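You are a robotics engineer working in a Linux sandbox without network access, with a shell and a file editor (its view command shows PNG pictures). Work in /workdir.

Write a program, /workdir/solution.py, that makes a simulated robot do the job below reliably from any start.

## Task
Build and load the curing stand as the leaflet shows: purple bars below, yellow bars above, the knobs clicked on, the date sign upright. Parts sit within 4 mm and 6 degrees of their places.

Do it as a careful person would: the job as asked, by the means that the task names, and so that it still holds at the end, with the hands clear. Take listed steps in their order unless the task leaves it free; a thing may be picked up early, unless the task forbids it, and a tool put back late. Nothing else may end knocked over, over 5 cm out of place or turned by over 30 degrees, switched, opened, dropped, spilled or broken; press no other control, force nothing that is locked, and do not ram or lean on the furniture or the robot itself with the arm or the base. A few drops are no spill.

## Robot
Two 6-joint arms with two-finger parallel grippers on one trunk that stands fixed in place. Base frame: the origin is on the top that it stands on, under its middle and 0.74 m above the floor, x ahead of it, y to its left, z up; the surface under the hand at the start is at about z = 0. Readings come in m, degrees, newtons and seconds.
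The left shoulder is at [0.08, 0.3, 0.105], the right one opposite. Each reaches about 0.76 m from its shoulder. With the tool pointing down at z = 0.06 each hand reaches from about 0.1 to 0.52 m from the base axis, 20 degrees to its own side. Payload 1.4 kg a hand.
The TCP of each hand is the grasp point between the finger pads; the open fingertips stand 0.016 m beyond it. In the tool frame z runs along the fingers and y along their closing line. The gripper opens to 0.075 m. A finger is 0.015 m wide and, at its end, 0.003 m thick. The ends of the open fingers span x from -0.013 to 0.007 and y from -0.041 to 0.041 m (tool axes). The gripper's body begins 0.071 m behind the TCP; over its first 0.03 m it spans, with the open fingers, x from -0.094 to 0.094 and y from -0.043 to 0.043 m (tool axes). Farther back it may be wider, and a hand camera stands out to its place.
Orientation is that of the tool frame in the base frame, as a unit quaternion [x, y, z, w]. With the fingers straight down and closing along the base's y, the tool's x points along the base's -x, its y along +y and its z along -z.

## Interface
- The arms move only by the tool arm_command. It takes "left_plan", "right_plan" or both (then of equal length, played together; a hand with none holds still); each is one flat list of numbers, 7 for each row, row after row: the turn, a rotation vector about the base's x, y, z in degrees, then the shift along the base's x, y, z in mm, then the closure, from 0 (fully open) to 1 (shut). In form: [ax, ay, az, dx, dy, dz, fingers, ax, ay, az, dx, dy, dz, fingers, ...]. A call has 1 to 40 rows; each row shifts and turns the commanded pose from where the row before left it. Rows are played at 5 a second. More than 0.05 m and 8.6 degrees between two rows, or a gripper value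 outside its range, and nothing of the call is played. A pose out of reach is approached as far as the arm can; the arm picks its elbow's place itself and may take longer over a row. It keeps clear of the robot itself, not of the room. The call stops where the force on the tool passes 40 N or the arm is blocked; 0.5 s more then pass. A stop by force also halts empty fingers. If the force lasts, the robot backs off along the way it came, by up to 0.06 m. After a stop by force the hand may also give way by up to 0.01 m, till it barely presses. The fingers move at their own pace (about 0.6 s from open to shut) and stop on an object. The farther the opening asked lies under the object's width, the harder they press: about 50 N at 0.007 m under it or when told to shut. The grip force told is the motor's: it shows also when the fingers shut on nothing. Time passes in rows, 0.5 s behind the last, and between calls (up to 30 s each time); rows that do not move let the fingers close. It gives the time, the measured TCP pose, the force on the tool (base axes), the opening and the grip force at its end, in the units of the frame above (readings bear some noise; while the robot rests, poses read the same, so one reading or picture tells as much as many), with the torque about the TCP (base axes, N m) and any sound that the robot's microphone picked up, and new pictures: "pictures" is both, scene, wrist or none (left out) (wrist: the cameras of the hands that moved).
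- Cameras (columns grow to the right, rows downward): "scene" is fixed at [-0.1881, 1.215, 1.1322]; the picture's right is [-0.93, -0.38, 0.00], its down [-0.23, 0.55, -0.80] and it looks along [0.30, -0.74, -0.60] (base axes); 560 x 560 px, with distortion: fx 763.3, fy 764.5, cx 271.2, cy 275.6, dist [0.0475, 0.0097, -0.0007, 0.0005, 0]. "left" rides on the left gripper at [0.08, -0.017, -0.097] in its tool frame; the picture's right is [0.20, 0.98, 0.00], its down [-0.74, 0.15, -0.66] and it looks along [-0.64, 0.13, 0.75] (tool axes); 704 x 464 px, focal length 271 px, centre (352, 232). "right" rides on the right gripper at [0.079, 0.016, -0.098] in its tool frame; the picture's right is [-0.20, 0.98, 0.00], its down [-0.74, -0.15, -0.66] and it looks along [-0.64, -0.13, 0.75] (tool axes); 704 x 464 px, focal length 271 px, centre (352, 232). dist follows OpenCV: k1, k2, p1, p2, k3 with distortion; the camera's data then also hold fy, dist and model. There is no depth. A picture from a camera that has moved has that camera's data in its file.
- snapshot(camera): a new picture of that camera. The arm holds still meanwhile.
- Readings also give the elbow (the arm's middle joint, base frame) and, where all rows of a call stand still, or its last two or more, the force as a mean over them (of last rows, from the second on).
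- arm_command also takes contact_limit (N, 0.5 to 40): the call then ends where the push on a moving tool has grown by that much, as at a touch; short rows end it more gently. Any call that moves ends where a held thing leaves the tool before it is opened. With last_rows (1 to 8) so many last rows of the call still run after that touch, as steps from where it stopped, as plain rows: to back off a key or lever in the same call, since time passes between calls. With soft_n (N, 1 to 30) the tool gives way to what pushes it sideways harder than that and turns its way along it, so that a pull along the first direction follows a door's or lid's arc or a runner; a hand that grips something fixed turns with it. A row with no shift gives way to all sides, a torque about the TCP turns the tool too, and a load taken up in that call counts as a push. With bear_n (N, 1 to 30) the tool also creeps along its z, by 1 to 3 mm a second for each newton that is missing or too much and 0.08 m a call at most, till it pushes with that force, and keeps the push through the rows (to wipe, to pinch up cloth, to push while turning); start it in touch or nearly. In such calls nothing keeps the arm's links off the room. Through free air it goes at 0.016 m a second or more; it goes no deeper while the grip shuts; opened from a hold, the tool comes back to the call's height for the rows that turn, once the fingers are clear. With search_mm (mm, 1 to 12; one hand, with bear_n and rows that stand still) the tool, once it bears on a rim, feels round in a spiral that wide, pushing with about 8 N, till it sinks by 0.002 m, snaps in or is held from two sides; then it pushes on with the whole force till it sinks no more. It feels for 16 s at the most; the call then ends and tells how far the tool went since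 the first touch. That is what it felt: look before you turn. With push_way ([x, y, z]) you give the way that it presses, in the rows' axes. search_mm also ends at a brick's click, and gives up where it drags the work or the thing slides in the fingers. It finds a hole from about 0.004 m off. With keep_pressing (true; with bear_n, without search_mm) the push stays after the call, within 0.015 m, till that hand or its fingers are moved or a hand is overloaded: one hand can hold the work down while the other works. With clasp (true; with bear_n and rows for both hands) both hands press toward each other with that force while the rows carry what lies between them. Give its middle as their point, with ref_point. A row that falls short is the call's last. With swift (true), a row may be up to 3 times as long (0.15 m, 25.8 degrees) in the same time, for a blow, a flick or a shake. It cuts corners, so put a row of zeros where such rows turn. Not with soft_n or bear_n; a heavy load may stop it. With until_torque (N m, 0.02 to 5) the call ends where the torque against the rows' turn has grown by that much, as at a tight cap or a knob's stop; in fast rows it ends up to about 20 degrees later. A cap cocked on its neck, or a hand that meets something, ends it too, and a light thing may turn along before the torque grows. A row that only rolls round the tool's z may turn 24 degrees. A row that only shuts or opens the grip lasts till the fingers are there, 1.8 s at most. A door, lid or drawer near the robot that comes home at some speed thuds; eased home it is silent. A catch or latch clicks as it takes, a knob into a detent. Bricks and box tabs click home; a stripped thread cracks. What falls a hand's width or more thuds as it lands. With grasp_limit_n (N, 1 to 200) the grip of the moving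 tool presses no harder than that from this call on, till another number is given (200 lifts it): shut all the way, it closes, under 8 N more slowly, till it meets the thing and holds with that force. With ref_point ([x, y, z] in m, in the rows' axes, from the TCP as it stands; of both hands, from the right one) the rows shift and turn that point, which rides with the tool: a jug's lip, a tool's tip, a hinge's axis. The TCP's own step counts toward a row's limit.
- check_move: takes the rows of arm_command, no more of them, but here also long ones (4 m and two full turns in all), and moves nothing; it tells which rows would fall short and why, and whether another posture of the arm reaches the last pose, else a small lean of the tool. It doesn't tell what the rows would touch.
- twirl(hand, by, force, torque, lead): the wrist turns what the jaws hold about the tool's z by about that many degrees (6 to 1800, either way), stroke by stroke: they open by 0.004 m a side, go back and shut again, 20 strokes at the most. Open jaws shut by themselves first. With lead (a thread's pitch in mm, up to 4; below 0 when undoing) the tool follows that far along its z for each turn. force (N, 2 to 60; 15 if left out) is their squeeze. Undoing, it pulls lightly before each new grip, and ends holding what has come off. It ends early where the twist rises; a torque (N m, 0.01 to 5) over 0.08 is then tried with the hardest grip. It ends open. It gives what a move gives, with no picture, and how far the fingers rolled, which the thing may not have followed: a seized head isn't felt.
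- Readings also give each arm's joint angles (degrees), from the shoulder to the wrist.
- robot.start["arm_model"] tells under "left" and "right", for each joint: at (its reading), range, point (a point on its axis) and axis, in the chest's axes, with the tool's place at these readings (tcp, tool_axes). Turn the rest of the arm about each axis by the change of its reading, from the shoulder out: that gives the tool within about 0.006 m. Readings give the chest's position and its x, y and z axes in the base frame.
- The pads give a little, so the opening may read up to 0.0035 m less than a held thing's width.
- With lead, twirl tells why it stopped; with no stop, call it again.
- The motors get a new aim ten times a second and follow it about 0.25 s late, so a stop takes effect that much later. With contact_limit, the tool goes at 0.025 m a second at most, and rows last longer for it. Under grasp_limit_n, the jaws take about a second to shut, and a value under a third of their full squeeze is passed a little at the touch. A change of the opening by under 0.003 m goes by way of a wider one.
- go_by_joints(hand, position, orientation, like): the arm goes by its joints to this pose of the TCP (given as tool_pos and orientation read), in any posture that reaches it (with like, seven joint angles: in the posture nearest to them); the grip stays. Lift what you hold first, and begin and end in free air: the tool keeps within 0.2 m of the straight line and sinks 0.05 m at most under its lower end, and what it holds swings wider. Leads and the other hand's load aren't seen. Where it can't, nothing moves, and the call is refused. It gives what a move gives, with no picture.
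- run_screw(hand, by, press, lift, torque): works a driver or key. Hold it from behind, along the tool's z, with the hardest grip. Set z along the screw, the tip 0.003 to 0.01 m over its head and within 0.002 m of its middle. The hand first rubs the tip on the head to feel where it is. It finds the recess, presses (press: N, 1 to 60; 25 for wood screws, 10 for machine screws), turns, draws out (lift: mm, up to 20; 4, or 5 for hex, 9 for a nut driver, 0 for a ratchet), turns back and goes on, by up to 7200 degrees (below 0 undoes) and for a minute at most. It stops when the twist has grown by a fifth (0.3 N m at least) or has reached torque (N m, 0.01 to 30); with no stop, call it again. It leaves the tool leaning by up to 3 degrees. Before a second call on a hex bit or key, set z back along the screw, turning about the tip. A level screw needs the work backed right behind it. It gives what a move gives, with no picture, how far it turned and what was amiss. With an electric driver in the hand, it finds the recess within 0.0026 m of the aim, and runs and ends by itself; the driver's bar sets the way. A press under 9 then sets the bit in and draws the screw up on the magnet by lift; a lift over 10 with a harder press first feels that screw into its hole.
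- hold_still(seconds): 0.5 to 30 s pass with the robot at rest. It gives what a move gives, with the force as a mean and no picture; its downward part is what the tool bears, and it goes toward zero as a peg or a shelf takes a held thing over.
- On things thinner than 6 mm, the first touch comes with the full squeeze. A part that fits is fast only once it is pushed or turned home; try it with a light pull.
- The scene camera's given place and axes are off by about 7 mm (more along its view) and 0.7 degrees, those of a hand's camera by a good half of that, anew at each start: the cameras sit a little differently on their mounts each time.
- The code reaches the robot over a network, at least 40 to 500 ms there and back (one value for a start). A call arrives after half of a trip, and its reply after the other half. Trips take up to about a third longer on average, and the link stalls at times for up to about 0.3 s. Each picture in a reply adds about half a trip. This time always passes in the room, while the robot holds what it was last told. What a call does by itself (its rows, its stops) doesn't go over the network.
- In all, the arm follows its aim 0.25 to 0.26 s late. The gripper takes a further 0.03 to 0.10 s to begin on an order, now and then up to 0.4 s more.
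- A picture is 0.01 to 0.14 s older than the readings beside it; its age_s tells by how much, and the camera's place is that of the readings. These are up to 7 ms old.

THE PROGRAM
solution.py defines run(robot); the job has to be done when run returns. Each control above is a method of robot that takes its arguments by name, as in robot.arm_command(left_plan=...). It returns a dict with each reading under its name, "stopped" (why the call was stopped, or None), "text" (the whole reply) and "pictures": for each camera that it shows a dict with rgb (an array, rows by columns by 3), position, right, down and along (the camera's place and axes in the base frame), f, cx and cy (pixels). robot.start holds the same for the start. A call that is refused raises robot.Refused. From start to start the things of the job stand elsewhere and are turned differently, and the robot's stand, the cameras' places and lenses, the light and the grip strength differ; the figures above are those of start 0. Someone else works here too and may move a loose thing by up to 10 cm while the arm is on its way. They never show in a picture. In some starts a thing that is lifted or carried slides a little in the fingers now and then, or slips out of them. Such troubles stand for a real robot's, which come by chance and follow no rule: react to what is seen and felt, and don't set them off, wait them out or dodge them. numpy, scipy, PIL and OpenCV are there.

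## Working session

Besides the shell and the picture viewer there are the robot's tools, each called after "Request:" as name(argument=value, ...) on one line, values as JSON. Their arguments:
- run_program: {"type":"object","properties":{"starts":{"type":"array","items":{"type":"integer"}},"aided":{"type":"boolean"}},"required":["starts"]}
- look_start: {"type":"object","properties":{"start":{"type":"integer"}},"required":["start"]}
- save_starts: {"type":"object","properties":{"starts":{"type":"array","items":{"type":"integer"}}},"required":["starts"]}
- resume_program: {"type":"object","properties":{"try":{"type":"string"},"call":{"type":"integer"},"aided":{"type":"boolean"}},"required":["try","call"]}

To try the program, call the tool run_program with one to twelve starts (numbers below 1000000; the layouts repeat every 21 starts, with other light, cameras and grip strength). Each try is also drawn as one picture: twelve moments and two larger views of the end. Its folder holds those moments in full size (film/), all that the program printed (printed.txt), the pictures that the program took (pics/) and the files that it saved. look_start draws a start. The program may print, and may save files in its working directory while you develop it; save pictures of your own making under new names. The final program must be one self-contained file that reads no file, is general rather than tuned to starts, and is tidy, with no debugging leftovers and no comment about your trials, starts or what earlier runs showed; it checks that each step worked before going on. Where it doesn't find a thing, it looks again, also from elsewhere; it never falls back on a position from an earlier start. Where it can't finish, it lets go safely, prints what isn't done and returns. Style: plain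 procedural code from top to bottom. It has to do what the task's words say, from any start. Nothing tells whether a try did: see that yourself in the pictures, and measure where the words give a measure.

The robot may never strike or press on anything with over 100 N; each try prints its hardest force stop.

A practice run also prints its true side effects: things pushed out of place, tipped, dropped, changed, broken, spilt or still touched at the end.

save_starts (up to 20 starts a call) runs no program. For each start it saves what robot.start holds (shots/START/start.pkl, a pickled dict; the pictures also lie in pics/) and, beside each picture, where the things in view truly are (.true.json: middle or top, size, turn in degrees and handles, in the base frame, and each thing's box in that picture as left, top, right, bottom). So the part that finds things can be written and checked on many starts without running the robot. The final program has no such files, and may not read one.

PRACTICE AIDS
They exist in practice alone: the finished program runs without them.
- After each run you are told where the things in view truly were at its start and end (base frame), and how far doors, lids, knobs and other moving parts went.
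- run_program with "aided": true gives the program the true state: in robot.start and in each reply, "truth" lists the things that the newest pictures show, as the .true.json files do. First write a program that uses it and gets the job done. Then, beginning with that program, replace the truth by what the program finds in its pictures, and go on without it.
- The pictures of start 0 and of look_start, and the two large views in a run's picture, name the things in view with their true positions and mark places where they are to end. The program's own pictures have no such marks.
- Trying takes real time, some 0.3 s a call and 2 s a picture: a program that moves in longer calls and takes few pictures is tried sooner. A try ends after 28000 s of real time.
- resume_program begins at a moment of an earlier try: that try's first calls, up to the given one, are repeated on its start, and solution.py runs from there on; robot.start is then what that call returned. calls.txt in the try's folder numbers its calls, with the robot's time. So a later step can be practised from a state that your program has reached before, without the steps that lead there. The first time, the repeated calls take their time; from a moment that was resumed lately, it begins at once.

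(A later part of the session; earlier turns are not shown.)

```bash
cd /workdir; cat src/s6*.py
```

```text
from s5_find import *


# ---------------------------------------------------------------- keeping clear

THINGS = []
STRUCK = {hand: [] for hand in SIDE}  # postures in which a move has failed; two strikes rule one out
CLUTTER, LITTER = np.ones((2,) + GROUND.shape[:2])  # distances from other work's wooden parts, and from all that is not bare table
CLUTTER_TOP = 0.06
OPEN = 0.075
FAR = 0.04  # gaps wider than this are not told apart
PARKED = np.array([-45.0, -22, 90, 75, 90, 0])
# Balls (x, y, z, radius) that fill one finger, and the rest of the left hand with its camera.
FINGER_BALLS = np.array([[x, y, z, r] for z, back, outer, r in
                         ((15.5, -2.6, 1.8, 1), (6, -11.4, 3.1, 1), (-3, -19, 5, 1), (-13, -28, 6.5, 2), (-25, -38, 11.5, 2),
                          (-37, -47, 16.5, 3), (-50, -58, 22, 3), (-66, -88, 22, 5))
                         for x in np.linspace(back + 1, 6, 2 + int(-back / 14)) for y in (0, outer - 1)]) / 1000
HAND_BALLS = np.array([[x, y, -79, 15] for x in np.linspace(-82, -5, 5) for y in (-31, -10, 10, 31)]
                      + [[-44, 0, z, r] for z, r in ((-110, 33), (-135, 33), (-165, 40))]
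                      + [[x, -x / 6, -116, 13] for x in (0, 20, 40, 60)] + [[90, -18, -112, 22]]) / 1000
# Balls along the arm, in the frames of the elbow, the forearm's end and the wrist.
LINK_BALLS = [np.array(balls) / 1000 for balls in ([[0, 0, z, 46] for z in (-110, -55, 0)],
                                                   [[x, 0, 0, 42] for x in (-220, -165, -110, -55, 0)],
                                                   [[0, 0, 35, 38], [68, 0, 3, 46]])]


def hand_balls(hand, tool, width, load):
    """Middles and radii of balls that fill the hand and its load."""
    balls = np.vstack([FINGER_BALLS, FINGER_BALLS * [1, -1, 1, 1], HAND_BALLS * [1, SIDE[hand], 1, 1]])
    if load:
        points = apply(load["grip"], SHAPES[load["kind"]]["points"][::4])
        balls = np.vstack([balls, np.c_[points, np.zeros(len(points))]])
    sides = np.r_[np.repeat([0.5, -0.5], len(FINGER_BALLS)), np.zeros(len(balls) - 2 * len(FINGER_BALLS))]
    return apply(tool, balls[:, :3] + np.multiply.outer(width, np.outer(sides, [0, 1, 0]))), balls[:, 3]


def without(*left_out):
    return [thing for thing in THINGS if not any(thing is skip for skip in left_out)]


def obstacles(hand, *left_out):
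    other = "left" if hand == "right" else "right"
    parked = dict(kind="parked arm", T=FOOT[other] @ turn(Z, PARKED[0] * SENSE[other][0]))
    return without(*left_out) + [parked]


def map_table(views):
    CLUTTER[:] = map_patches(views, "clutter", [0.02, 0.045], 60, THINGS)
    LITTER[:] = map_patches(views, "litter", [0.003, 0.012], 12, THINGS)


def under(chart, points):
    cells = np.clip(np.rint((points[..., :2] - GROUND[0, 0, :2]) / CELL).astype(int), 0, np.array(chart.shape) - 1)
    return chart[cells[..., 0], cells[..., 1]]


def free_space(points, radii, things):
    """The gap that each ball leaves to the things and the clutter."""
    radii = np.broadcast_to(radii, points.shape[:-1])
    gap = np.hypot(np.maximum(under(CLUTTER, points), 0), np.maximum(points[..., Z] - CLUTTER_TOP, 0)) - radii
    x, y, z, reach = *np.moveaxis(points, -1, 0).copy(), radii + FAR
    for thing in things:
        corners = apply(thing["T"], np.vstack(SHAPES[thing["kind"]]["solids"]))
        low, high = corners.min(0), corners.max(0)
        near = (y > low[Y] - reach) & (y < high[Y] + reach) & (x > low[X] - reach) & (x < high[X] + reach) & (z < high[Z] + reach)
        if near.any():
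            gap[near] = np.minimum(gap[near], gaps(points[near], thing) - radii[near])
    return np.minimum(gap, FAR)


def body_gap(hand, q, width, load):
    """The gap between the hand and the hull round the robot's own body, into which it refuses to move."""
    shoulder, elbow, _, _, tool = arm_frames(hand, read_joints(hand, q), told=True)
    points, radii = hand_balls(hand, tool, width, load)
    from_elbow = apply(inv(elbow), points)
    from_elbow[..., Z] -= np.clip(from_elbow[..., Z], -0.264, 0)
    to_upper_arm = np.linalg.norm(from_elbow, axis=-1) - 0.048
    to_shoulder = np.linalg.norm(apply(inv(shoulder), points) + [0.008, 0, 0.011], axis=-1) - 0.061
    return (np.min([to_upper_arm, to_shoulder, gaps(points, dict(kind="body", T=np.eye(4)))], 0) - 0.7 * radii).min(-1) - 0.002


def clearance(hand, q, width, things, load=None):
    """The least gap round the arm at joint angles q; the fingertips and the load may come close to the table."""
    frames = arm_frames(hand, q)
    points, radii = hand_balls(hand, frames[-1], width, load)
    points = np.concatenate([points] + [apply(frame, balls[:, :3]) for frame, balls in zip(frames[1:], LINK_BALLS)], -2)
    radii = np.r_[radii, np.vstack(LINK_BALLS)[:, 3]]
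    height = (points[..., Z] - radii) * np.where(radii < 0.0015, 5, 1)
    return np.minimum(np.minimum(free_space(points, radii, things), height).min(-1), body_gap(hand, q, width, load))


def densify(hand, corners):
    """Joint angles along a path through these ones, a small step apart."""
    path = [corners[0]]
    for a, b in zip(corners, corners[1:]):
        count = 1 + int(np.abs((b - a) * [1.5, 1.5, 1.5, 1, 1, 0.5]).max() / 3)
        path += list(np.linspace(a, b, count + 1)[1:])


def find_path(hand, start, end, width, things, load=None):
    """A path of joint angles that keeps clear of the things, straight up and by way of raised postures where needed; or None."""
    ends = np.array([start, end])
    end_gaps, end_tools = clearance(hand, ends, width, things, load), tool_of(hand, ends)
    best, best_slack = None, -1
    for attempt in range(400):
        lifted = joints_of(hand, up(end_tools, np.maximum(RANDOM.uniform(-0.08, 0.16, 2), 0)))
        lifted = np.where((room(hand, lifted)[:, None] > 2) & (attempt >= 6), lifted, ends)
        raised = np.c_[lifted[:, 0], np.tile([-20, 85, 62, 90], (2, 1)), lifted[:, 5]]
        share = np.full((2, 1), attempt / 5) if attempt < 6 else RANDOM.uniform(0, 1.1, (2, 6)) * RANDOM.uniform(0.3, 1, (2, 1))
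        vias = lifted + share * (raised - lifted) + min(attempt // 12, 3) / 2 * RANDOM.normal(size=(2, 6)) * [8, 6, 6, 8, 10, 25]
        vias = np.clip(vias, np.minimum(LOW + 6, lifted), np.maximum(HIGH - 6, lifted))
        path = densify(hand, [start, lifted[0], *vias, lifted[1], end])
        away = np.linalg.norm(tool_of(hand, path)[:, None, :3, 3] - end_tools[:, :3, 3], axis=-1)
        gap, near_ends = clearance(hand, path, width, things, load), (end_gaps - 0.004 + 0.15 * away).min(1)
        slack = (gap - np.minimum(near_ends, 0.028)).min()
        if slack > best_slack and (gap > np.minimum(near_ends + 0.001, 0.005)).all():
            best, best_slack = path, slack
        if best_slack >= 0 or (attempt >= 60 and best is not None):
            break
    return best


# ---------------------------------------------------------------- grips and places

PADS = np.array([0, 0, 0.009])  # where the pads end, in the tool's frame


def grips(width, spots, leans, facing=np.eye(4), slant=0, final=True):
    """Grips across that width with the pads' ends at these spots of a part, leaning about the closing line.

    With a slant, the part is let go as deep in the slot as it goes at that angle, and drops the rest.
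    A grip that is not final only serves to bring a fallen part to a better spot.
    """
    release = shift(0, 0.0003, 0.012 - 0.00135 / np.tan(np.radians(slant))) @ turn(X, slant) if slant else np.eye(4)
    return [(width / 1000, abs(spot[X]) / 50 + slant / 6, release, final,
             shift(*np.array(spot) / 1000) @ facing @ turn(Y, -lean) @ DOWN @ shift(*-PADS)) for spot in spots for lean in leans]


def part(all_grips, same, entry, anchor, places, rise=0.045):
    """A kind of part: its grips, the turns that leave it the same, how deep it sits, on what, where, and how high it is lifted."""
    widths, costs, releases, final, poses = map(np.array, zip(*all_grips))
    return dict(widths=widths, costs=costs - costs.min(), releases=releases, final=final, grips=poses,
                same=same, entry=entry, anchor=anchor, places=places, rise=rise)


HALF_TURNS = turn(Z, np.array([0, 180]))
ALL_ROUND = turn(Z, np.arange(0, 360, 20))
BAR_TURNS = np.vstack([HALF_TURNS, HALF_TURNS @ turn(X, 180)])
BAR_GRIPS = (grips(24.4, [(x, 0, 8) for x in (0, -22, 22)], range(-45, 46, 15)) + grips(24.4, [(x, 0, 16) for x in (0, -22, 22)], (52, 60))
             + grips(59.2, [(x, 0, 0) for x in (0, -18, 18)], range(-60, 61, 15), turn(X, 90))
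             + grips(24.4, [(-34, 0, 8), (34, 0, 8)], range(-50, 51, 10)))
POST_GRIPS = grips(20, [(0, 0, 80)], range(-90, 91, 10)) + grips(20, [(0, 0, z) for z in (30, 55, 95)], (-90, -70, 70, 90), final=False)
KNOB_GRIPS = (grips(23, [(0, 0, 12)], range(-40, 41, 10)) + grips(23, [(0, 0, 12)], (-90, -75, -65, -55, 55, 65, 75, 90), final=False)
              + [grip for side in (-90, 90) for grip in grips(22.7, [(0, 0, 11.35)], (0, 10), turn(X, side), final=False)])
SIGN_GRIPS = [grip for slant in (11, 14, 17) for grip in grips(4, [(0, 0, 39), (-18, 0, 39), (18, 0, 39)], range(-40, 51, 10), slant=slant)]
POCKETS = [shift(x, 0, 0) @ turn(Z, 90) @ STANDING for x in (-0.072, -0.024, 0.024, 0.072)]
HOLES = [shift(x / 1000, y / 1000, 0) for x, y in CORNERS]
# The sign goes in aslant, so that the hand stays clear of the deck above it.
PARTS = {
    "base": part(grips(24, [(0, 40, 19)] + [(x, y, 19) for x in (-48, 48) for y in (-40, 40)], range(-30, 31, 10)), np.eye(4)[None], 0, None, [], rise=0.03),
    "purple": part(BAR_GRIPS, BAR_TURNS, 0.006, "base", shift(0, 0, 0.02) @ POCKETS),
    "post": part(POST_GRIPS, ALL_ROUND, 0.014, "base", shift(0, 0, 0.006) @ HOLES),
    "deck": part(grips(24, [(x, y, 11) for x in (0, -48, 48) for y in (-40, 40)], range(-30, 31, 10)), HALF_TURNS, 0.024, "base",
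                 [shift(0, 0, 0.108)], rise=0.036),
    "knob": part(KNOB_GRIPS, ALL_ROUND, 0.012, "deck", shift(0, 0, 0.0124) @ HOLES),
    "yellow": part(BAR_GRIPS, BAR_TURNS, 0.006, "deck", shift(0, 0, 0.012) @ POCKETS),
    "sign": part(SIGN_GRIPS, HALF_TURNS, 0.012, "base", [shift(0, -0.074, 0.008)], rise=0.03),
}
STEPS = ("purple", "post", "deck", "knob", "yellow", "sign")


def backed(tool, distance):
    """The tool's pose drawn back by that distance, as straight up as it goes without a push on the pads."""
    way = unit([0, 0, 1] - tool[..., Z, Y, None] * tool[..., :3, Y])
    return shift(*np.moveaxis(distance * way, -1, 0)) @ tool


def grip_gap(hand, q, opening, things):
    """The least gap on the way to a grip, for joint angles at the grip and above it; at the grip itself it may be tight."""
    gap = clearance(hand, q, opening, things)
    return np.min([4 * gap[0], gap[1:].min(0), body_gap(hand, q[0], opening, None)], 0)


def widest_opening(hand, tool, width):
    q = joints_of(hand, np.array([backed(tool, distance) for distance in (0, 0.004, 0.016, 0.03)]))
    openings = np.minimum(width + np.array([0.06, 0.045, 0.035, 0.027, 0.02, 0.014]), OPEN)
    return openings[np.argmax([min(grip_gap(hand, q, opening, obstacles(hand)), 0.008) for opening in openings])]


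def rate_grips(hand, kind, T, things, spare=0.014, lift=up):
    """Ratings and tool poses for the part at pose T, by way of turning it and by grip; below 0 where one cannot be had."""
    tools = T @ PARTS[kind]["same"][:, None] @ PARTS[kind]["grips"]
    q = joints_of(hand, np.array([lift(tools, share * PARTS[kind]["rise"]) for share in (0, 0.1, 0.5, 1)]))
    slack, cameras = room(hand, q).min(0), up(tools, 0.02) @ ARMS[hand]["mount"]
    strikes = (np.abs(q[0, ..., None, :] - np.reshape(STRUCK[hand], (-1, 6))).max(-1) < 5).sum(-1)
    ok = (slack > 2) & (tools[..., Z, Z] < -0.3) & (np.abs(tools[..., Z, Y]) < 0.75) & (cameras[..., Z, Z] < 0.25) & (strikes < 2)
    rating = np.full(slack.shape, -1.0)
    if ok.any():
        grip = np.nonzero(ok)[1]
        gap = grip_gap(hand, q[:, ok], np.minimum(PARTS[kind]["widths"][grip] + spare, OPEN), things)
        strain = ramp(q[0, ok, 2], 65, 35) + ramp(q[0, ok, 0], 65, 90) + np.abs(q[0, ok, 4] - 90) / 90 + PARTS[kind]["costs"][grip]
        strain += (0.5 * (1 + tools[..., Z, Z]) + tools[..., Z, Y] ** 2 + ramp(cameras[..., Z, Z], -0.15, 0.25) + 0.7 * strikes)[ok]
        mouth = up(T, PARTS[kind]["entry"] + 0.004).reshape(-1, 4, 4)[0, :3, 3]
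        blind = np.any([hidden(mouth, cameras[ok, :3, 3], thing, 0.002) for thing in things], axis=0)
        worth = 5 + 2 * ramp(gap, 0.002, 0.012) + ramp(slack[ok], 3, 12) - strain - 0.7 * blind
        rating[ok] = np.where(gap > 0.003, np.maximum(worth, 0.1), -1)
    return rating, tools


def best_ways(hand, options):
    """For each grip, the best rating and its tool pose among these ratings and tool poses."""
    ratings, tools = (np.vstack(column) for column in zip(*options))
    return dict(hand=hand, ratings=ratings.max(0), tools=tools[ratings.argmax(0), np.arange(ratings.shape[1])])


def rate_picks(hand, thing):
    """The best way to take the thing with each grip. The shutting jaws may also turn a bar into line."""
    options = [rate_grips(hand, thing["kind"], thing["T"], obstacles(hand, thing), lift=backed)]
    for pivot in (0, -0.034, 0.034) if thing["kind"] in ("purple", "yellow") and abs(thing["T"][Z, Z]) > 0.99 else ():
        for twist in (-15, 15, -25, 25, -35, 35, -45, 45) if pivot == 0 or options[0][0].max() < 5 else ():
            T = thing["T"] @ shift(pivot, 0, 0) @ turn(Z, twist) @ shift(-pivot, 0, 0)
            if free_space(apply(T, BAR["points"]), 0, obstacles(hand, thing)).min() > 0.004:
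                rating, tools = rate_grips(hand, thing["kind"], T, obstacles(hand), 0.015 + 0.0007 * abs(twist))
                between = gaps(apply(tools, np.array([PADS]))[..., 0, :], thing) < 0.004
                options.append((np.where(between, rating * (0.7 - abs(twist) / 150), -1), tools))
    return dict(best_ways(hand, options), thing=thing)


def rate_puts(hand, thing, T, place=None):
    rating, tools = rate_grips(hand, thing["kind"], T, obstacles(hand, thing))
    rating[:, ~PARTS[thing["kind"]]["final"] & (place is not None)] = -1
    return dict(best_ways(hand, [(rating, tools)]), thing=thing, place=place)


def the(kind):
    return next(thing for thing in THINGS if thing["kind"] == kind)


def place_pose(kind, place):
    return the(PARTS[kind]["anchor"])["T"] @ PARTS[kind]["places"][place]


def free_places(kind):
    return sorted(set(range(len(PARTS[kind]["places"]))) - {thing.get("place") for thing in THINGS if thing["kind"] == kind})


def best_move(picks, puts, chance=0.0):
    """The best pair of a pick and a put with the same hand and grip; chance shuffles the ratings."""
    best = dict(rating=0)
    for pick in picks:
        for put in puts:
            both = pick["ratings"] + put["ratings"] + RANDOM.uniform(0, chance, len(put["ratings"]))
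            rating = both * (np.minimum(pick["ratings"], put["ratings"]) > 0) * (pick["hand"] == put["hand"])
            k = rating.argmax()
            if rating[k] > best["rating"]:
                best = dict(rating=rating[k], hand=pick["hand"], thing=pick["thing"], place=put["place"],
                            grip=k, take=pick["tools"][k], put=put["tools"][k])
    return best


def upright(thing):
    return thing["T"][Z, Z] > 0.999


def table_spots(thing):
    """How both hands could set the thing down on free spots of the table, in each way that it can rest."""
    spots = np.random.default_rng(1).uniform([0.08, -0.55, 0], [0.52, 0.55, 360], (400, 3))
    rests = RESTS.get(thing["kind"], [np.eye(4)])
    if thing["kind"] == "knob":  # a knob that is let go on its rim rights itself
        rests = rests[:1] if upright(thing) else [shift(0, 0, 0.0043) @ turn(Y, 22), rests[1]]
    poses = np.array([shift(x, y, 0) @ turn(Z, yaw) @ rest for x, y, yaw in spots for rest in rests])
    points = apply(poses, SHAPES[thing["kind"]]["points"][::3])
    free = (free_space(points, 0, without(thing)).min(1) > 0.018) & (under(LITTER, points).min(1) > 0.025)
    return [[rate_puts(hand, thing, T) for hand in SIDE] for T in poses[free]]


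def plan_relay(picks, puts, spots, chance):
    """A move to the spot on the table from where the fewest further moves lead to a place."""
    for _ in range(3):
        merged = [dict(put, ratings=np.max([other["ratings"] for other in puts if other["hand"] == put["hand"]], 0)) for put in puts[:2]]
        puts = [dict(way, ratings=np.minimum(way["ratings"], onward / 2)) for ways in spots
                if (onward := best_move(ways, merged)["rating"]) > 0 for way in ways]
        if (move := best_move(picks, puts, chance))["rating"] > 0:
            break
    return move


def rate_places(thing):
    """How both hands could set the thing in the free places on which nothing else lies."""
    kind, loose = thing["kind"], [other for other in without(thing) if other["kind"] in STEPS and "place" not in other]
    return [rate_puts(hand, thing, place_pose(kind, place) @ PARTS[kind]["releases"], place) for place in free_places(kind) for hand in SIDE
            if not any(overlap(dict(kind=kind, T=place_pose(kind, place)), other) for other in loose)]


def room_for_sign(T):
    """How well a hand could set the sign into the finished stand, with the base at pose T."""
    anchors = dict(base=T, deck=T @ PARTS["deck"]["places"][0])
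    stand = [dict(kind=kind, T=anchors[PARTS[kind]["anchor"]] @ place) for kind in STEPS[:-1] for place in PARTS[kind]["places"]]
    gone = [thing for thing in THINGS if thing["kind"] in PARTS]
    slot = T @ PARTS["sign"]["places"][0] @ PARTS["sign"]["releases"]
    ratings = [rate_grips(hand, "sign", slot, obstacles(hand, *gone) + stand + [dict(kind="base", T=T)])[0] for hand in SIDE]
    return np.sort(ratings, axis=None)[-15:].mean()


def plan_shift(base, chance):
    """A short move of the empty base to where the hands have more room for the sign."""
    puts = []
    for way in np.radians(range(0, 360, 20)):
        for yaw in (-16, -8, 0, 8, 16):
            T = shift(0.041 * np.cos(way), 0.041 * np.sin(way), 0) @ base["T"] @ turn(Z, yaw)
            if free_space(apply(T, SHAPES["base"]["points"][::3]), 0, without(base)).min() > 0.01 and (gain := room_for_sign(T)) > 0:
                puts += [rate_puts(hand, base, T) for hand in SIDE]
                puts[-2:] = [dict(put, ratings=put["ratings"] * gain**2 / 50) for put in puts[-2:]]
    return best_move([rate_picks(hand, base) for hand in SIDE], puts, chance)


def plan_move(kind, chance):
    """The next move for a part of that kind, fallen ones first: to a free place if one grip can do that, else to a better spot."""
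    loose = [thing for thing in THINGS if thing["kind"] == kind and "place" not in thing]
    for group in ([thing for thing in loose if thing.get("tumbled")], loose):
        options = [(thing, [rate_picks(hand, thing) for hand in SIDE], rate_places(thing)) for thing in group]
        # A knob that lies on its side would sit askew in the grip, so it is stood up first.
        moves = [best_move(picks, puts, chance) for thing, picks, puts in options if kind != "knob" or upright(thing)]
        move = max(moves, key=lambda move: move["rating"], default=dict(rating=0))
        for thing, picks, puts in options:
            if move["rating"] == 0 and max(pick["ratings"].max() for pick in picks) > 0:
                move = plan_shift(thing, chance) if kind == "base" else plan_relay(picks, puts, table_spots(thing), chance)
        if move["rating"] > 0:
            return move
    raise RuntimeError(f"no hand can move a {kind} part" if loose else f"no loose {kind} part is in sight")
```

```bash
cd /workdir; cat src/s8*.py
```

```text
from s7_move import *


# ---------------------------------------------------------------- the survey

# Joint readings from which a hand camera overlooks its side of the table, and the jaws' opening for each.
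SURVEY = [([-19, -26, 81, 80, 120, -73], OPEN), ([-27, -7, 105, 74, 132, -101], 0), ([-98, -20, 86, 73, 84, 97], 0),
          ([-88, -13, 110, 77, 56, 104], 0), ([-18, -10, 97, 77, 55, 104], 0), ([12, -2, 100, 78, 57, 94], 0),
          ([45, -15, 97, 76, 90, 0], OPEN), ([55, -12, 100, 76, 118, -95], 0)]
LAID_OUT = {"purple": 4, "knob": 4, "full rack": 1, "base": 1, "deck": 1, "yellow": 4, "holder": 1}
WOODEN = 2 * ("full rack", "base", "deck")  # they mimic one another, so one that is missed is sought again
# The table is searched twice, in stages; after each the calibration is refined on what has been found.
SEARCH_STAGES = ([("purple", "knob", "full rack"), WOODEN[1:], ("yellow", "holder")], [("purple", "knob", *WOODEN, "yellow", "holder")])
WANTED = {"base": 1, "purple": 4, "yellow": 4, "knob": 4, "deck": 1, "rack": 1, "post": 4, "holder": 1, "sign": 1}
LAST_SEEN = {}  # for each kind, where a thing that has gone missing was
SURE = 0.62  # the least agreement with which a thing counts as found


def swing_to(robot, hand, read, opening=None):
    """Moves high over the table, straight to these joint readings."""
    send(robot, hand, paced(hand, densify(hand, [joints_now(hand), true_joints(hand, np.array(read, float))])), opening)


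def raise_hands(robot):
    """Draws both hands straight up from between the things and parks them."""
    for hand, arm in ARMS.items():
        take_stock(robot.start, hand)
        arm.update(opening=OPEN, load=None, hover=0, mount=inv(arm["command"]) @ told_camera(robot.start["pictures"][hand]))
    for hand, arm in ARMS.items():
        start = arm["command"]
        x, y, _ = start[:3, 3] - FOOT[hand][:3, 3]
        outward = turn(Z, np.degrees(np.arctan2(y, x)))
        poses = [shift(*start[:2, 3], z) @ outward @ turn(Y, -lean) @ inv(outward) @ DOWN for z, lean in ((0.15, 6), (0.18, 13), (0.21, 20))]
        send(robot, hand, paced(hand, true_joints(hand, joints_of(hand, np.array([start] + poses), told=True)), 0.6))
        swing_to(robot, hand, PARKED)


def survey(robot):
    """Looks over the table with both hands, calibrates the arms on the pictures and finds all things."""
    views = []
    for hand in SIDE:
        for read, opening in SURVEY:
            swing_to(robot, hand, read, opening)
            views.append(look(robot, hand))
        swing_to(robot, hand, PARKED, OPEN)
        calibrate_mount(hand, views)
    for view in views:
        place_view(view)
    pairs = calibrate_by_features(views)
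    for stages in SEARCH_STAGES:
        known, marks = find(views, "leaflet", 2, [], where=leaflet_line(pairs)), []
        for kinds in stages:
            for kind in kinds:
                if count := LAID_OUT[kind] - sum(thing["kind"] == kind for thing in marks):
                    marks += [thing for thing in find(views, kind, count, known + marks) if thing["match"] > 0.45]
            calibrate_by_things(views, marks, pairs)
            marks = [thing for thing in marks if fit(views, thing, spread(0.01, 2, 4, 0.01), marks) > SURE - 0.1]
    known += [dict(kind="trunk", T=np.eye(4))] + [dict(kind="pedestal", T=arm["foot"]) for arm in ARMS.values()]
    dbg('survey', ' '.join('%s %.2f' % (t['kind'], t['match']) for t in marks))
    THINGS[:] = known + [single for thing in marks for single in contents(thing)]
    map_table(views)


def missing(kind):
    return WANTED[kind] - sum(thing["kind"] == kind for thing in THINGS)


def with_riders(carrier):
    """The base, rack or holder and the parts that stand in it."""
    return [carrier] + [thing for thing in THINGS if thing.get("on") == carrier["kind"]]


def move_along(carrier, change):
    for thing in with_riders(carrier):
        thing["T"] = change @ thing["T"]


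def follow(views, carrier):
    """Fits the base, rack or holder with all that stands in it, and looks round for it if it has been moved."""
    group = with_riders(carrier)
    whole, others = dict(carrier, riders=[(thing["kind"], inv(carrier["T"]) @ thing["T"]) for thing in group[1:]]), without(*group)
    tries = [refit(views, whole, spread(0.01, 1, 3, 0.01), others)]
    if tries[0]["match"] < SURE + 0.1:
        near = np.linalg.norm(GROUND - carrier["T"][:3, 3], axis=-1) < 0.16
        for _, T in likely_poses(views, carrier["kind"], np.eye(4), others, 5, near):
            tries += [refit(views, dict(whole, T=T @ half), spread(0.01, 2, 5, 0.01), others) for half in HALF_TURNS]
    best = max(tries, key=lambda thing: thing["match"] + 0.05 * (thing is tries[0]))
    dbg('  follow', carrier['kind'], '%.2f %.2f' % (tries[0]['match'], best['match']), step_between(carrier['T'], best['T'])[3:] * 1e3)
    if best["match"] > 0.5:
        move_along(carrier, best["T"] @ inv(carrier["T"]))


def sits_in(thing, place):
    """Whether the part lies within the leaflet's measures of that place."""
    kind = thing["kind"]
    steps = np.array([step_between(thing["T"] @ same, place_pose(kind, place)) for same in PARTS[kind]["same"]])
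    turned = np.linalg.norm(steps[:, :2 if kind in ("post", "knob") else 3], axis=1)
    return ((turned < np.radians(5)) & (np.abs(steps[:, 3:]).max(1) < 0.0045)).any()


def lose(thing):
    THINGS[:] = without(thing)
    LAST_SEEN[thing["kind"]] = thing["T"][:2, 3]


def rate_find(thing):
    return thing["match"] * thing["shown"] / (thing["shown"] + 25) + 0.3 * thing["score"] - 0.04 * thing.get("tumbled", 0)


def seated(views, kind):
    """Candidates for a part that has dropped right into a place, or back into its rack or holder."""
    places = free_places(kind) if not missing(PARTS[kind]["anchor"]) else []
    seats = [dict(kind=kind, T=place_pose(kind, place), tumbled=True) for place in places]
    for carrier in THINGS:
        seats += contents(dict(carrier, kind=carrier["kind"].replace("rack", "full rack")))[1:]
    seats = [seat for seat in seats if seat["kind"] == kind and not any(overlap(seat, thing) for thing in THINGS if thing["kind"] == kind)]
    return [dict(refit(views, seat, spread(0.3, 1, 1, 0.3), THINGS), score=0.6) for seat in seats]


def seek(views, kind):
    """The likeliest thing of that kind besides the known ones, above all near where one went missing; or None."""
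    where = np.exp(-((GROUND[..., :2] - LAST_SEEN.get(kind, GROUND[..., :2])) ** 2).sum(-1) / 0.45**2)
    tries = on_table(views, kind, 1, THINGS, 3, where) + (tumbled(views, kind, THINGS, where) + seated(views, kind) if kind in STEPS else [])
    dbg('  seek', kind, ' | '.join('%s%.2f s%.2f n%d %s z%.2f' % ('T' * t.get('tumbled', 0), t['match'], t['score'], t['shown'], (t['T'][:3, 3] * 1e3).round(), t['T'][2, 2]) for t in sorted(tries, key=rate_find)[::-1][:4]))
    return max((thing for thing in tries if thing["match"] > SURE + 0.05 * (kind not in COLOURED) and thing["shown"] > 50), key=rate_find, default=None)


def adopt(thing):
    """Adds a thing that was found; a part that sits in a place counts as placed."""
    kind = thing["kind"]
    dbg('  found', kind, thing['T'][:3, 3] * 1e3, thing['T'][:3, 2], truth(thing))
    for place in free_places(kind) if kind in STEPS and kind != "knob" and not missing(PARTS[kind]["anchor"]) else ():
        if sits_in(thing, place):
            thing.update(T=place_pose(kind, place), place=place, on="base", tumbled=False)
    thing["tumbled"] = thing.get("tumbled") or kind == "knob"
    THINGS.extend(single for single in contents(thing) if missing(single["kind"]))


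def recheck(views, thing):
    """Keeps a part that the views bear out, or else takes a clearly better find for it."""
    seen = refit(views, thing, spread(0.3, 1, 1.5, 0.6), without(thing))
    if seen["match"] < SURE and seen["shown"] > 30:
        dbg('  doubt', thing['kind'], thing.get('place'), thing['T'][:3, 3] * 1e3, '%.2f %d' % (seen['match'], seen['shown']), step_between(thing['T'], seen['T'])[3:] * 1e3)
        lose(thing)
        found = seek(views, thing["kind"])
        clicked = found and thing["kind"] == "knob" and "place" in thing and overlap(thing, found)
        if found and found["match"] > seen["match"] + 0.2 and not clicked:
            adopt(found)
        elif clicked or seen["match"] > 0.3:
            THINGS.append(thing)
    elif "on" not in thing:
        thing["T"] = seen["T"]


def look_again(robot):
    """Looks over the table from other places, and finds again what is not where it was."""
    views = []
    for hand in SIDE:
        for read, _ in SURVEY:
            goal = true_joints(hand, read + RANDOM.uniform(-1, 1, 6) * [10, 4, 4, 5, 10, 10])
            if clearance(hand, goal, OPEN, obstacles(hand)) > 0.025:
                travel(robot, hand, goal, 0)
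                views.append(look(robot, hand))
        park(robot, hand)
    for kind in WANTED:
        known = [thing for thing in THINGS if thing["kind"] == kind]
        while missing(kind) and (found := seek(views, kind)):
            adopt(found)
        for thing in known:
            if kind in STEPS:
                recheck(views, thing)
            else:
                follow(views, thing)
    map_table(views)
    if missing("base") or missing("deck"):
        raise RuntimeError("the base or the deck is not in sight")
```

```bash
cd /workdir; cat src/s9*.py
```

```text
from s8_survey import *


# ---------------------------------------------------------------- taking and placing

# How widely each try feels round for the seat, and how far it sinks in each row.
SEARCHES = np.array([(2, 0.55), (3, 0.4), (4, 0.4), (3, 0.3), (5, 0.3), (4, 0.3)]) / 1000


def see_stand(view, kind):
    """Fits the part of the stand that the next parts go on, and moves all that is built along with it."""
    anchor = the(kind)
    posts = [thing for thing in with_riders(anchor) if thing["kind"] == "post"]
    riders = [("post", inv(anchor["T"]) @ post["T"]) for post in posts]
    seen = refit([view], dict(anchor, riders=riders), spread(0.08, 0.3, 1.5, 0.6), without(anchor, *posts))
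    dbg('  stand', kind, '%.2f %d' % (seen['match'], seen['shown']), step_between(anchor['T'], seen['T'])[3:] * 1e3, np.degrees(step_between(anchor['T'], seen['T'])[:3]), 'doubt', seen['doubt'][3:] * 1e3)
    if seen["match"] > 0.5:
        move_along(the("base"), seen["T"] @ inv(anchor["T"]))
    elif seen["shown"] > 80:
        raise RuntimeError("the stand is not where it was")


def holds(hand, width):
    return -0.0045 < ARMS[hand]["width"] - width < 0.002 and ARMS[hand]["width"] > 0.001


def fit_load(view, thing, others, down):
    """A fitted copy of the held thing. All is in the tool's frame, where it can only have slid or turned between the pads."""
    if thing["kind"] == "knob":  # too small and round to show a tilt, or a slide along the line of sight
        seen = dict(thing, T=thing["taken"])
        fit([view], seen, np.r_[np.radians([0.2, 0.2, 0.2]), 0.0012, 0.0005, 0.0003], others)
        return seen
    sigma = np.r_[np.radians([0.4, 2.5, 0.4]), 0.0012, 0.0005, 0.0012]
    tries = [refit([view], dict(thing, T=shift(*(drop * down)) @ thing["taken"]), sigma, others) for drop in np.arange(5) * 0.005]
    held = max(tries, key=lambda seen: seen["match"] + 0.06 * (seen is tries[0]))
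    if held["match"] > 0.8:
        return held
    reach = SHAPES[thing["kind"]]["points"][:, X].max()  # it may have been pushed along just before the grip
    tries = [refit([view], dict(thing, T=thing["taken"] @ shift(x, 0, 0)), sigma, others) for x in np.arange(-reach, reach, 0.008)]
    return max([held] + tries, key=lambda seen: seen["match"] + 0.12 * (seen is held))


def see_load(view, thing):
    """Notes how the held thing sits in the hand; gives how far it has newly slid down."""
    if not holds(view["hand"], thing["width"]):
        raise RuntimeError(f"the {thing['kind']} part has slipped")
    back = inv(view["tool"])
    others, down = [dict(other, T=back @ other["T"]) for other in without(thing)], -back[:3, Z] * [1, 0, 1]
    held = fit_load(dict(view, tool=np.eye(4), C=back @ view["C"]), thing, others, down)
    slid = (held["T"] - thing["taken"])[:3, 3] @ down
    dbg('  load', '%.2f %d' % (held['match'], held['shown']), step_between(thing['taken'], held['T'])[3:] * 1e3, np.degrees(step_between(thing['taken'], held['T'])[:3]), 'doubt', held['doubt'][3:] * 1e3, truth(dict(thing, T=view['tool'] @ held['T'])))
    if held["match"] > 0.35:
        thing["grip"] = held["T"]
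    thing["T"] = view["tool"] @ thing["grip"]
    if held["match"] < SURE or slid < 0.003:
        return 0
    thing["taken"] = held["T"]
    return slid


def see_target(view, thing):
    """A fitted copy of the thing that is to be taken; a fallen knob is tried in all the ways that it can rest."""
    resting = spread(0.15, 2, 3, 0.4)
    tries = [refit([view], thing, spread(2, 2, 3, 1.5) if thing.get("tumbled") else resting, without(thing))]
    if thing["kind"] == "knob" and thing.get("tumbled"):
        spot = shift(*(thing["T"] @ [0, 0, 0.011, 1])[:2], 0)
        poses = [spot, *(spot @ turn(Z, np.arange(0, 360, 20)) @ RESTS["knob"][1])]
        tries += [refit([view], dict(thing, T=T, tumbled=False), resting, without(thing)) for T in poses]
    dbg('  tries', ' '.join('%.2f' % t['match'] for t in tries)) if len(tries) > 1 else None
    return max(tries, key=lambda seen: seen["match"] + 0.03 * (seen is tries[0]))


def take(robot, move):
    """Looks at the thing from close by, grips it and lifts it. False if it has to be planned for anew."""
    hand, thing, tool = move["hand"], move["thing"], move["take"]
    kind = PARTS[thing["kind"]]
    width = kind["widths"][move["grip"]]
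    travel(robot, hand, joints_of(hand, backed(tool, kind["rise"])), widest_opening(hand, tool, width))
    seen = see_target(look(robot, hand), thing)
    step = step_between(thing["T"], seen["T"])
    dbg('  target', 'open %.0f' % (ARMS[hand]['opening'] * 1e3), '%.2f %d' % (seen['match'], seen['shown']), step[3:] * 1e3, np.degrees(step[:3]), 'doubt', seen['doubt'][3:] * 1e3, truth(seen))
    if seen["match"] < SURE:
        if "on" not in thing:
            lose(thing)
        raise RuntimeError(f"the {thing['kind']} part is not where it was")
    tool = seen["T"] @ inv(thing["T"]) @ tool
    thing.update(seen)
    if np.linalg.norm(step[3:]) > 0.008 or np.linalg.norm(step[:3]) > np.radians(8):
        return False
    slide(robot, hand, backed(tool, 0.004))
    if settle(robot, hand, tool, 0.0012) > 0.005:
        raise RuntimeError(f"the hand does not get round the {thing['kind']} part")
    set_jaws(robot, hand, 0)
    dbg('  shut', ARMS[hand]['width'], step_between(tool, tool_now(hand))[3:] * 1e3)
    if not holds(hand, width):
        raise RuntimeError(f"the grip on the {thing['kind']} part has failed")
    grip = shift(*(inv(tool_now(hand)) @ tool)[:3, 3] * [1, 0, 1]) @ inv(kind["grips"][move["grip"]])
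    thing.update(grip=grip, taken=grip, width=width, home=(tool_now(hand) @ grip, thing.pop("on", None)))
    ARMS[hand]["load"] = thing
    ease(robot, hand, backed(tool, kind["entry"] + 0.008))
    slide(robot, hand, backed(tool, kind["rise"]))
    return True


def line_up(robot, hand, anchor, seat):
    """Looks at the load and the stand, and gives the tool's pose at which the load is in its seat."""
    thing, view = ARMS[hand]["load"], look(robot, hand)
    see_load(view, thing)
    if anchor:
        see_stand(view, anchor)
    seat = the(anchor)["T"] @ seat if anchor else seat
    dbg('  miss', step_between(thing['T'], seat)[3:] * 1e3, np.degrees(step_between(thing['T'], seat)[:3]))
    return seat @ inv(thing["grip"])


def snapped(hand):
    return ARMS[hand]["heard"].rfind("snap") > ARMS[hand]["heard"].rfind("pop")


def open_jaws(robot, hand, by):
    relax(robot, hand)
    set_jaws(robot, hand, min(ARMS[hand]["width"] + by, OPEN))


def click_on(robot, hand, goal):
    """Presses the knob harder and harder until it snaps on and stays on when the jaws open."""
    for force in (3, 8, 13):
        ease(robot, hand, goal, 0.0015, 0.001 * (force < 5), force)
        if snapped(hand):
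            open_jaws(robot, hand, 0.008)
            if snapped(hand):
                return True
            set_jaws(robot, hand, 0)
        elif tool_now(hand)[Z, 3] - goal[Z, 3] > 0.006:
            break
    return False


def sinks_in(robot, hand, goal, depth):
    """Pushes the load home lightly; False if it stays above its seat by more than it has slid in the fingers."""
    if tool_now(hand)[Z, 3] - goal[Z, 3] < max(depth - 0.003, 0.0035):
        ease(robot, hand, goal, 0.0015, 0.001 * (depth > 0), 3)
    height = tool_now(hand)[Z, 3] - goal[Z, 3]
    return height < 0.0035 or height - see_load(look(robot, hand), ARMS[hand]["load"]) < 0.0035


def seat_load(robot, hand, seat, depth, anchor=None):
    """Carries the load over its seat (a pose on the anchor, or on the table), and feels it in by that depth."""
    thing = ARMS[hand]["load"]
    rise = PARTS[thing["kind"]]["rise"]
    travel(robot, hand, joints_of(hand, up((the(anchor)["T"] @ seat if anchor else seat) @ inv(thing["grip"]), rise)), load=thing)
    for circle, pace in SEARCHES:
        goal = line_up(robot, hand, anchor, seat)
        slide(robot, hand, up(goal, depth + 0.008))
        settle(robot, hand, up(goal, depth + 0.005))
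        goal = line_up(robot, hand, anchor, seat)
        if (np.abs(step_between(tool_now(hand), up(goal, depth + 0.005))[3:]) > [0.0008, 0.0008, 0.003]).any():
            settle(robot, hand, up(goal, depth + 0.005))
        ARMS[hand]["heard"] = ""
        ease(robot, hand, up(goal, max(depth - 0.0075, -0.001)), pace, circle * (depth > 0))
        if click_on(robot, hand, goal) if thing["kind"] == "knob" and anchor else sinks_in(robot, hand, goal, depth):
            return
        relax(robot, hand)
        back_out(robot, hand)
    raise RuntimeError(f"the {thing['kind']} part does not go in")


def let_go(robot, hand):
    """Opens the jaws a little and draws the hand back."""
    ARMS[hand].update(load=None, droop=np.zeros(6))
    if ARMS[hand]["opening"] == 0:
        open_jaws(robot, hand, 0.015)
    back_out(robot, hand)


def stand_upright(robot, hand, seat):
    """Lets the sign drop to the slot's floor between half-open jaws, and guides its top edge upright with them."""
    sign, slot = ARMS[hand]["load"], place_pose("sign", 0)
    pinched = the("base")["T"] @ seat @ shift(0, 0, 0.037)
    guide = moved(pinched, np.r_[np.radians(5) * slot[:3, X], up(slot, 0.042)[:3, 3] - pinched[:3, 3]]) @ shift(0, 0, -0.037) @ inv(sign["grip"])
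    relax(robot, hand)
    for attempt in range(4):
        if attempt:
            ease(robot, hand, guide)
            settle(robot, hand, guide, 0.0012)
        set_jaws(robot, hand, 0.0075)
        if not attempt:
            ease(robot, hand, guide, 0.001)
        set_jaws(robot, hand, 0.018)
        ease(robot, hand, up(guide, 0.025))
        seen = refit([look(robot, hand)], dict(sign, T=slot), spread(3, 0.5, 0.5, 0.7), without(sign))
        dbg('  upright', '%.2f %d' % (seen['match'], seen['shown']), (inv(slot) @ seen['T'])[:3, 3] * 1e3, np.degrees(step_between(np.eye(4), inv(slot) @ seen['T'])[:3]), truth(seen))
        if seen["T"][Z, Z] > np.cos(np.radians(3.5)):
            break


def check_place(robot, hand, thing):
    """Looks whether the thing that was let go sits in its place."""
    view = look(robot, hand)
    see_stand(view, "deck" if thing["kind"] == "deck" else PARTS[thing["kind"]]["anchor"])
    seen = refit([view], thing, spread(2, 1.5, 1.5, 1.5), without(thing))
    dbg('  check', '%.2f %d' % (seen['match'], seen['shown']), step_between(thing['T'], seen['T'])[3:] * 1e3, np.degrees(step_between(thing['T'], seen['T'])[:3]), 'doubt', seen['doubt'][3:] * 1e3, truth(thing))
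    if thing["kind"] != "knob" and seen["shown"] > 15 and (seen["match"] < 0.4 or not sits_in(seen, thing["place"])):
        del thing["place"], thing["on"]
        thing.update(T=seen["T"], tumbled=True)
        raise RuntimeError(f"the {thing['kind']} part is not in its place")


def choose_move(robot, kind, chance):
    """Plans the next move for a part of that kind, and makes sure that the arm can go through with it."""
    for _ in range(40):
        move = plan_move(kind, chance)
        hand, rise = move["hand"], PARTS[kind]["rise"]
        dbg(kind, hand, 'grip', move['grip'], 'place', move['place'], '%.1f' % move['rating'], move['thing']['T'][:3, 3])
        park(robot, "left" if hand == "right" else "right")
        load, width = dict(kind=kind, grip=inv(PARTS[kind]["grips"][move["grip"]])), PARTS[kind]["widths"][move["grip"]]
        ends = joints_of(hand, np.array([backed(move["take"], rise), up(move["put"], rise)]))
        openings = widest_opening(hand, move["take"], width), min(width + 0.014, OPEN)
        strikes = 2 * [tool for tool, opening in zip((move["take"], move["put"]), openings) if not in_reach(robot, hand, tool, opening)]
        if not strikes and find_path(hand, *ends, width, obstacles(hand, move["thing"]), load) is None:
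            strikes = [move["take"], move["put"]]
        if not strikes:
            return move
        STRUCK[hand] += [joints_of(hand, tool) for tool in strikes]
    raise RuntimeError(f"no hand gets to a {kind} part and its place")


def carry_out(robot, move):
    """Takes one part and sets it in its place, or on a spot of the table."""
    hand, thing = move["hand"], move["thing"]
    kind = PARTS[thing["kind"]]
    seat = move["put"] @ inv(kind["grips"][move["grip"]])
    if move["place"] is not None:
        seat = inv(the(kind["anchor"])["T"]) @ seat
    if thing["kind"] == "deck" and move["place"] is not None:  # once in the hand, it hides the posts
        travel(robot, hand, joints_of(hand, up(move["put"], kind["rise"])))
        see_stand(look(robot, hand), "base")
    if not take(robot, move):
        return
    if move["place"] is None:
        seat_load(robot, hand, seat, 0)
        thing.update(T=shift(*seat[:2, 3], 0) if thing["kind"] == "knob" and seat[Z, Z] > 0.5 else seat, tumbled=False, shifted=True)
        let_go(robot, hand)
        return
    seat_load(robot, hand, seat, kind["entry"] - kind["releases"][move["grip"], Z, 3], kind["anchor"])
    thing.update(T=place_pose(thing["kind"], move["place"]), place=move["place"], on="base", tumbled=False)
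    if thing["kind"] == "sign":
        stand_upright(robot, hand, seat)
    let_go(robot, hand)
    check_place(robot, hand, thing)


def put_back(robot, hand):
    """Sets the load down where it was taken; if that has failed before, on whatever lies under it."""
    thing = ARMS[hand]["load"]
    home, carrier = thing.pop("home", (None, None))
    relax(robot, hand)
    if home is None:
        take_stock(robot.arm_command(**{hand + "_plan": [0, 0, 0, 0, 0, -10, 1] * 35}, contact_limit=8), hand)
        thing.update(T=tool_now(hand) @ thing["grip"], tumbled=True)
        ARMS[hand]["hover"] = tool_now(hand)[Z, 3] + 0.04
        return
    back_out(robot, hand)
    seat_load(robot, hand, home, PARTS[thing["kind"]]["entry"] if carrier else 0)
    thing.update(T=home, **({"on": carrier} if carrier else {}))


def clear_hands(robot):
    """Puts back what a hand still holds, notes what it has lost, and parks both hands."""
    for hand, arm in ARMS.items():
        thing = arm["load"]
        if thing and "place" not in thing and holds(hand, thing["width"]):
            put_back(robot, hand)
        elif thing and "place" not in thing:
            thing["T"] = tool_now(hand) @ thing["grip"]
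            lose(thing)
        if not is_parked(hand):
            let_go(robot, hand)
            park(robot, hand)


def go_on(robot):
    troubles, in_doubt = 0, any(map(missing, WANTED))
    for _ in range(100):
        kind, move = next((kind for kind in STEPS if free_places(kind)), None), None
        if kind is None or troubles > 7:
            break
        checkpoint()
        try:
            if in_doubt:
                clear_hands(robot)
                look_again(robot)
                in_doubt = False
                continue
            base = the("base")
            if len(with_riders(base)) == 1 and "shifted" not in base and troubles < 3 and room_for_sign(base["T"]) < 4:
                kind = "base"
            move = choose_move(robot, kind, min(troubles, 3))
            carry_out(robot, move)
            troubles = 0 if "place" in move["thing"] else troubles
        except (RuntimeError, robot.Refused) as trouble:
            print("Trouble:", trouble)
            troubles, in_doubt = troubles + 1, True
            if move:
                STRUCK[move["hand"]] += [joints_of(move["hand"], move["put" if ARMS[move["hand"]]["load"] else "take"])]
    checkpoint()
    for _ in range(4):
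        try:
            clear_hands(robot)
            break
        except (RuntimeError, robot.Refused) as trouble:
            print("Trouble:", trouble)
    left = [f"{len(free_places(kind))} x {kind}" for kind in STEPS if free_places(kind)]
    print("Not done: " + ", ".join(left) if left else "The stand is built and loaded.")


def run(robot):
    raise_hands(robot)
    survey(robot)
    go_on(robot)
```

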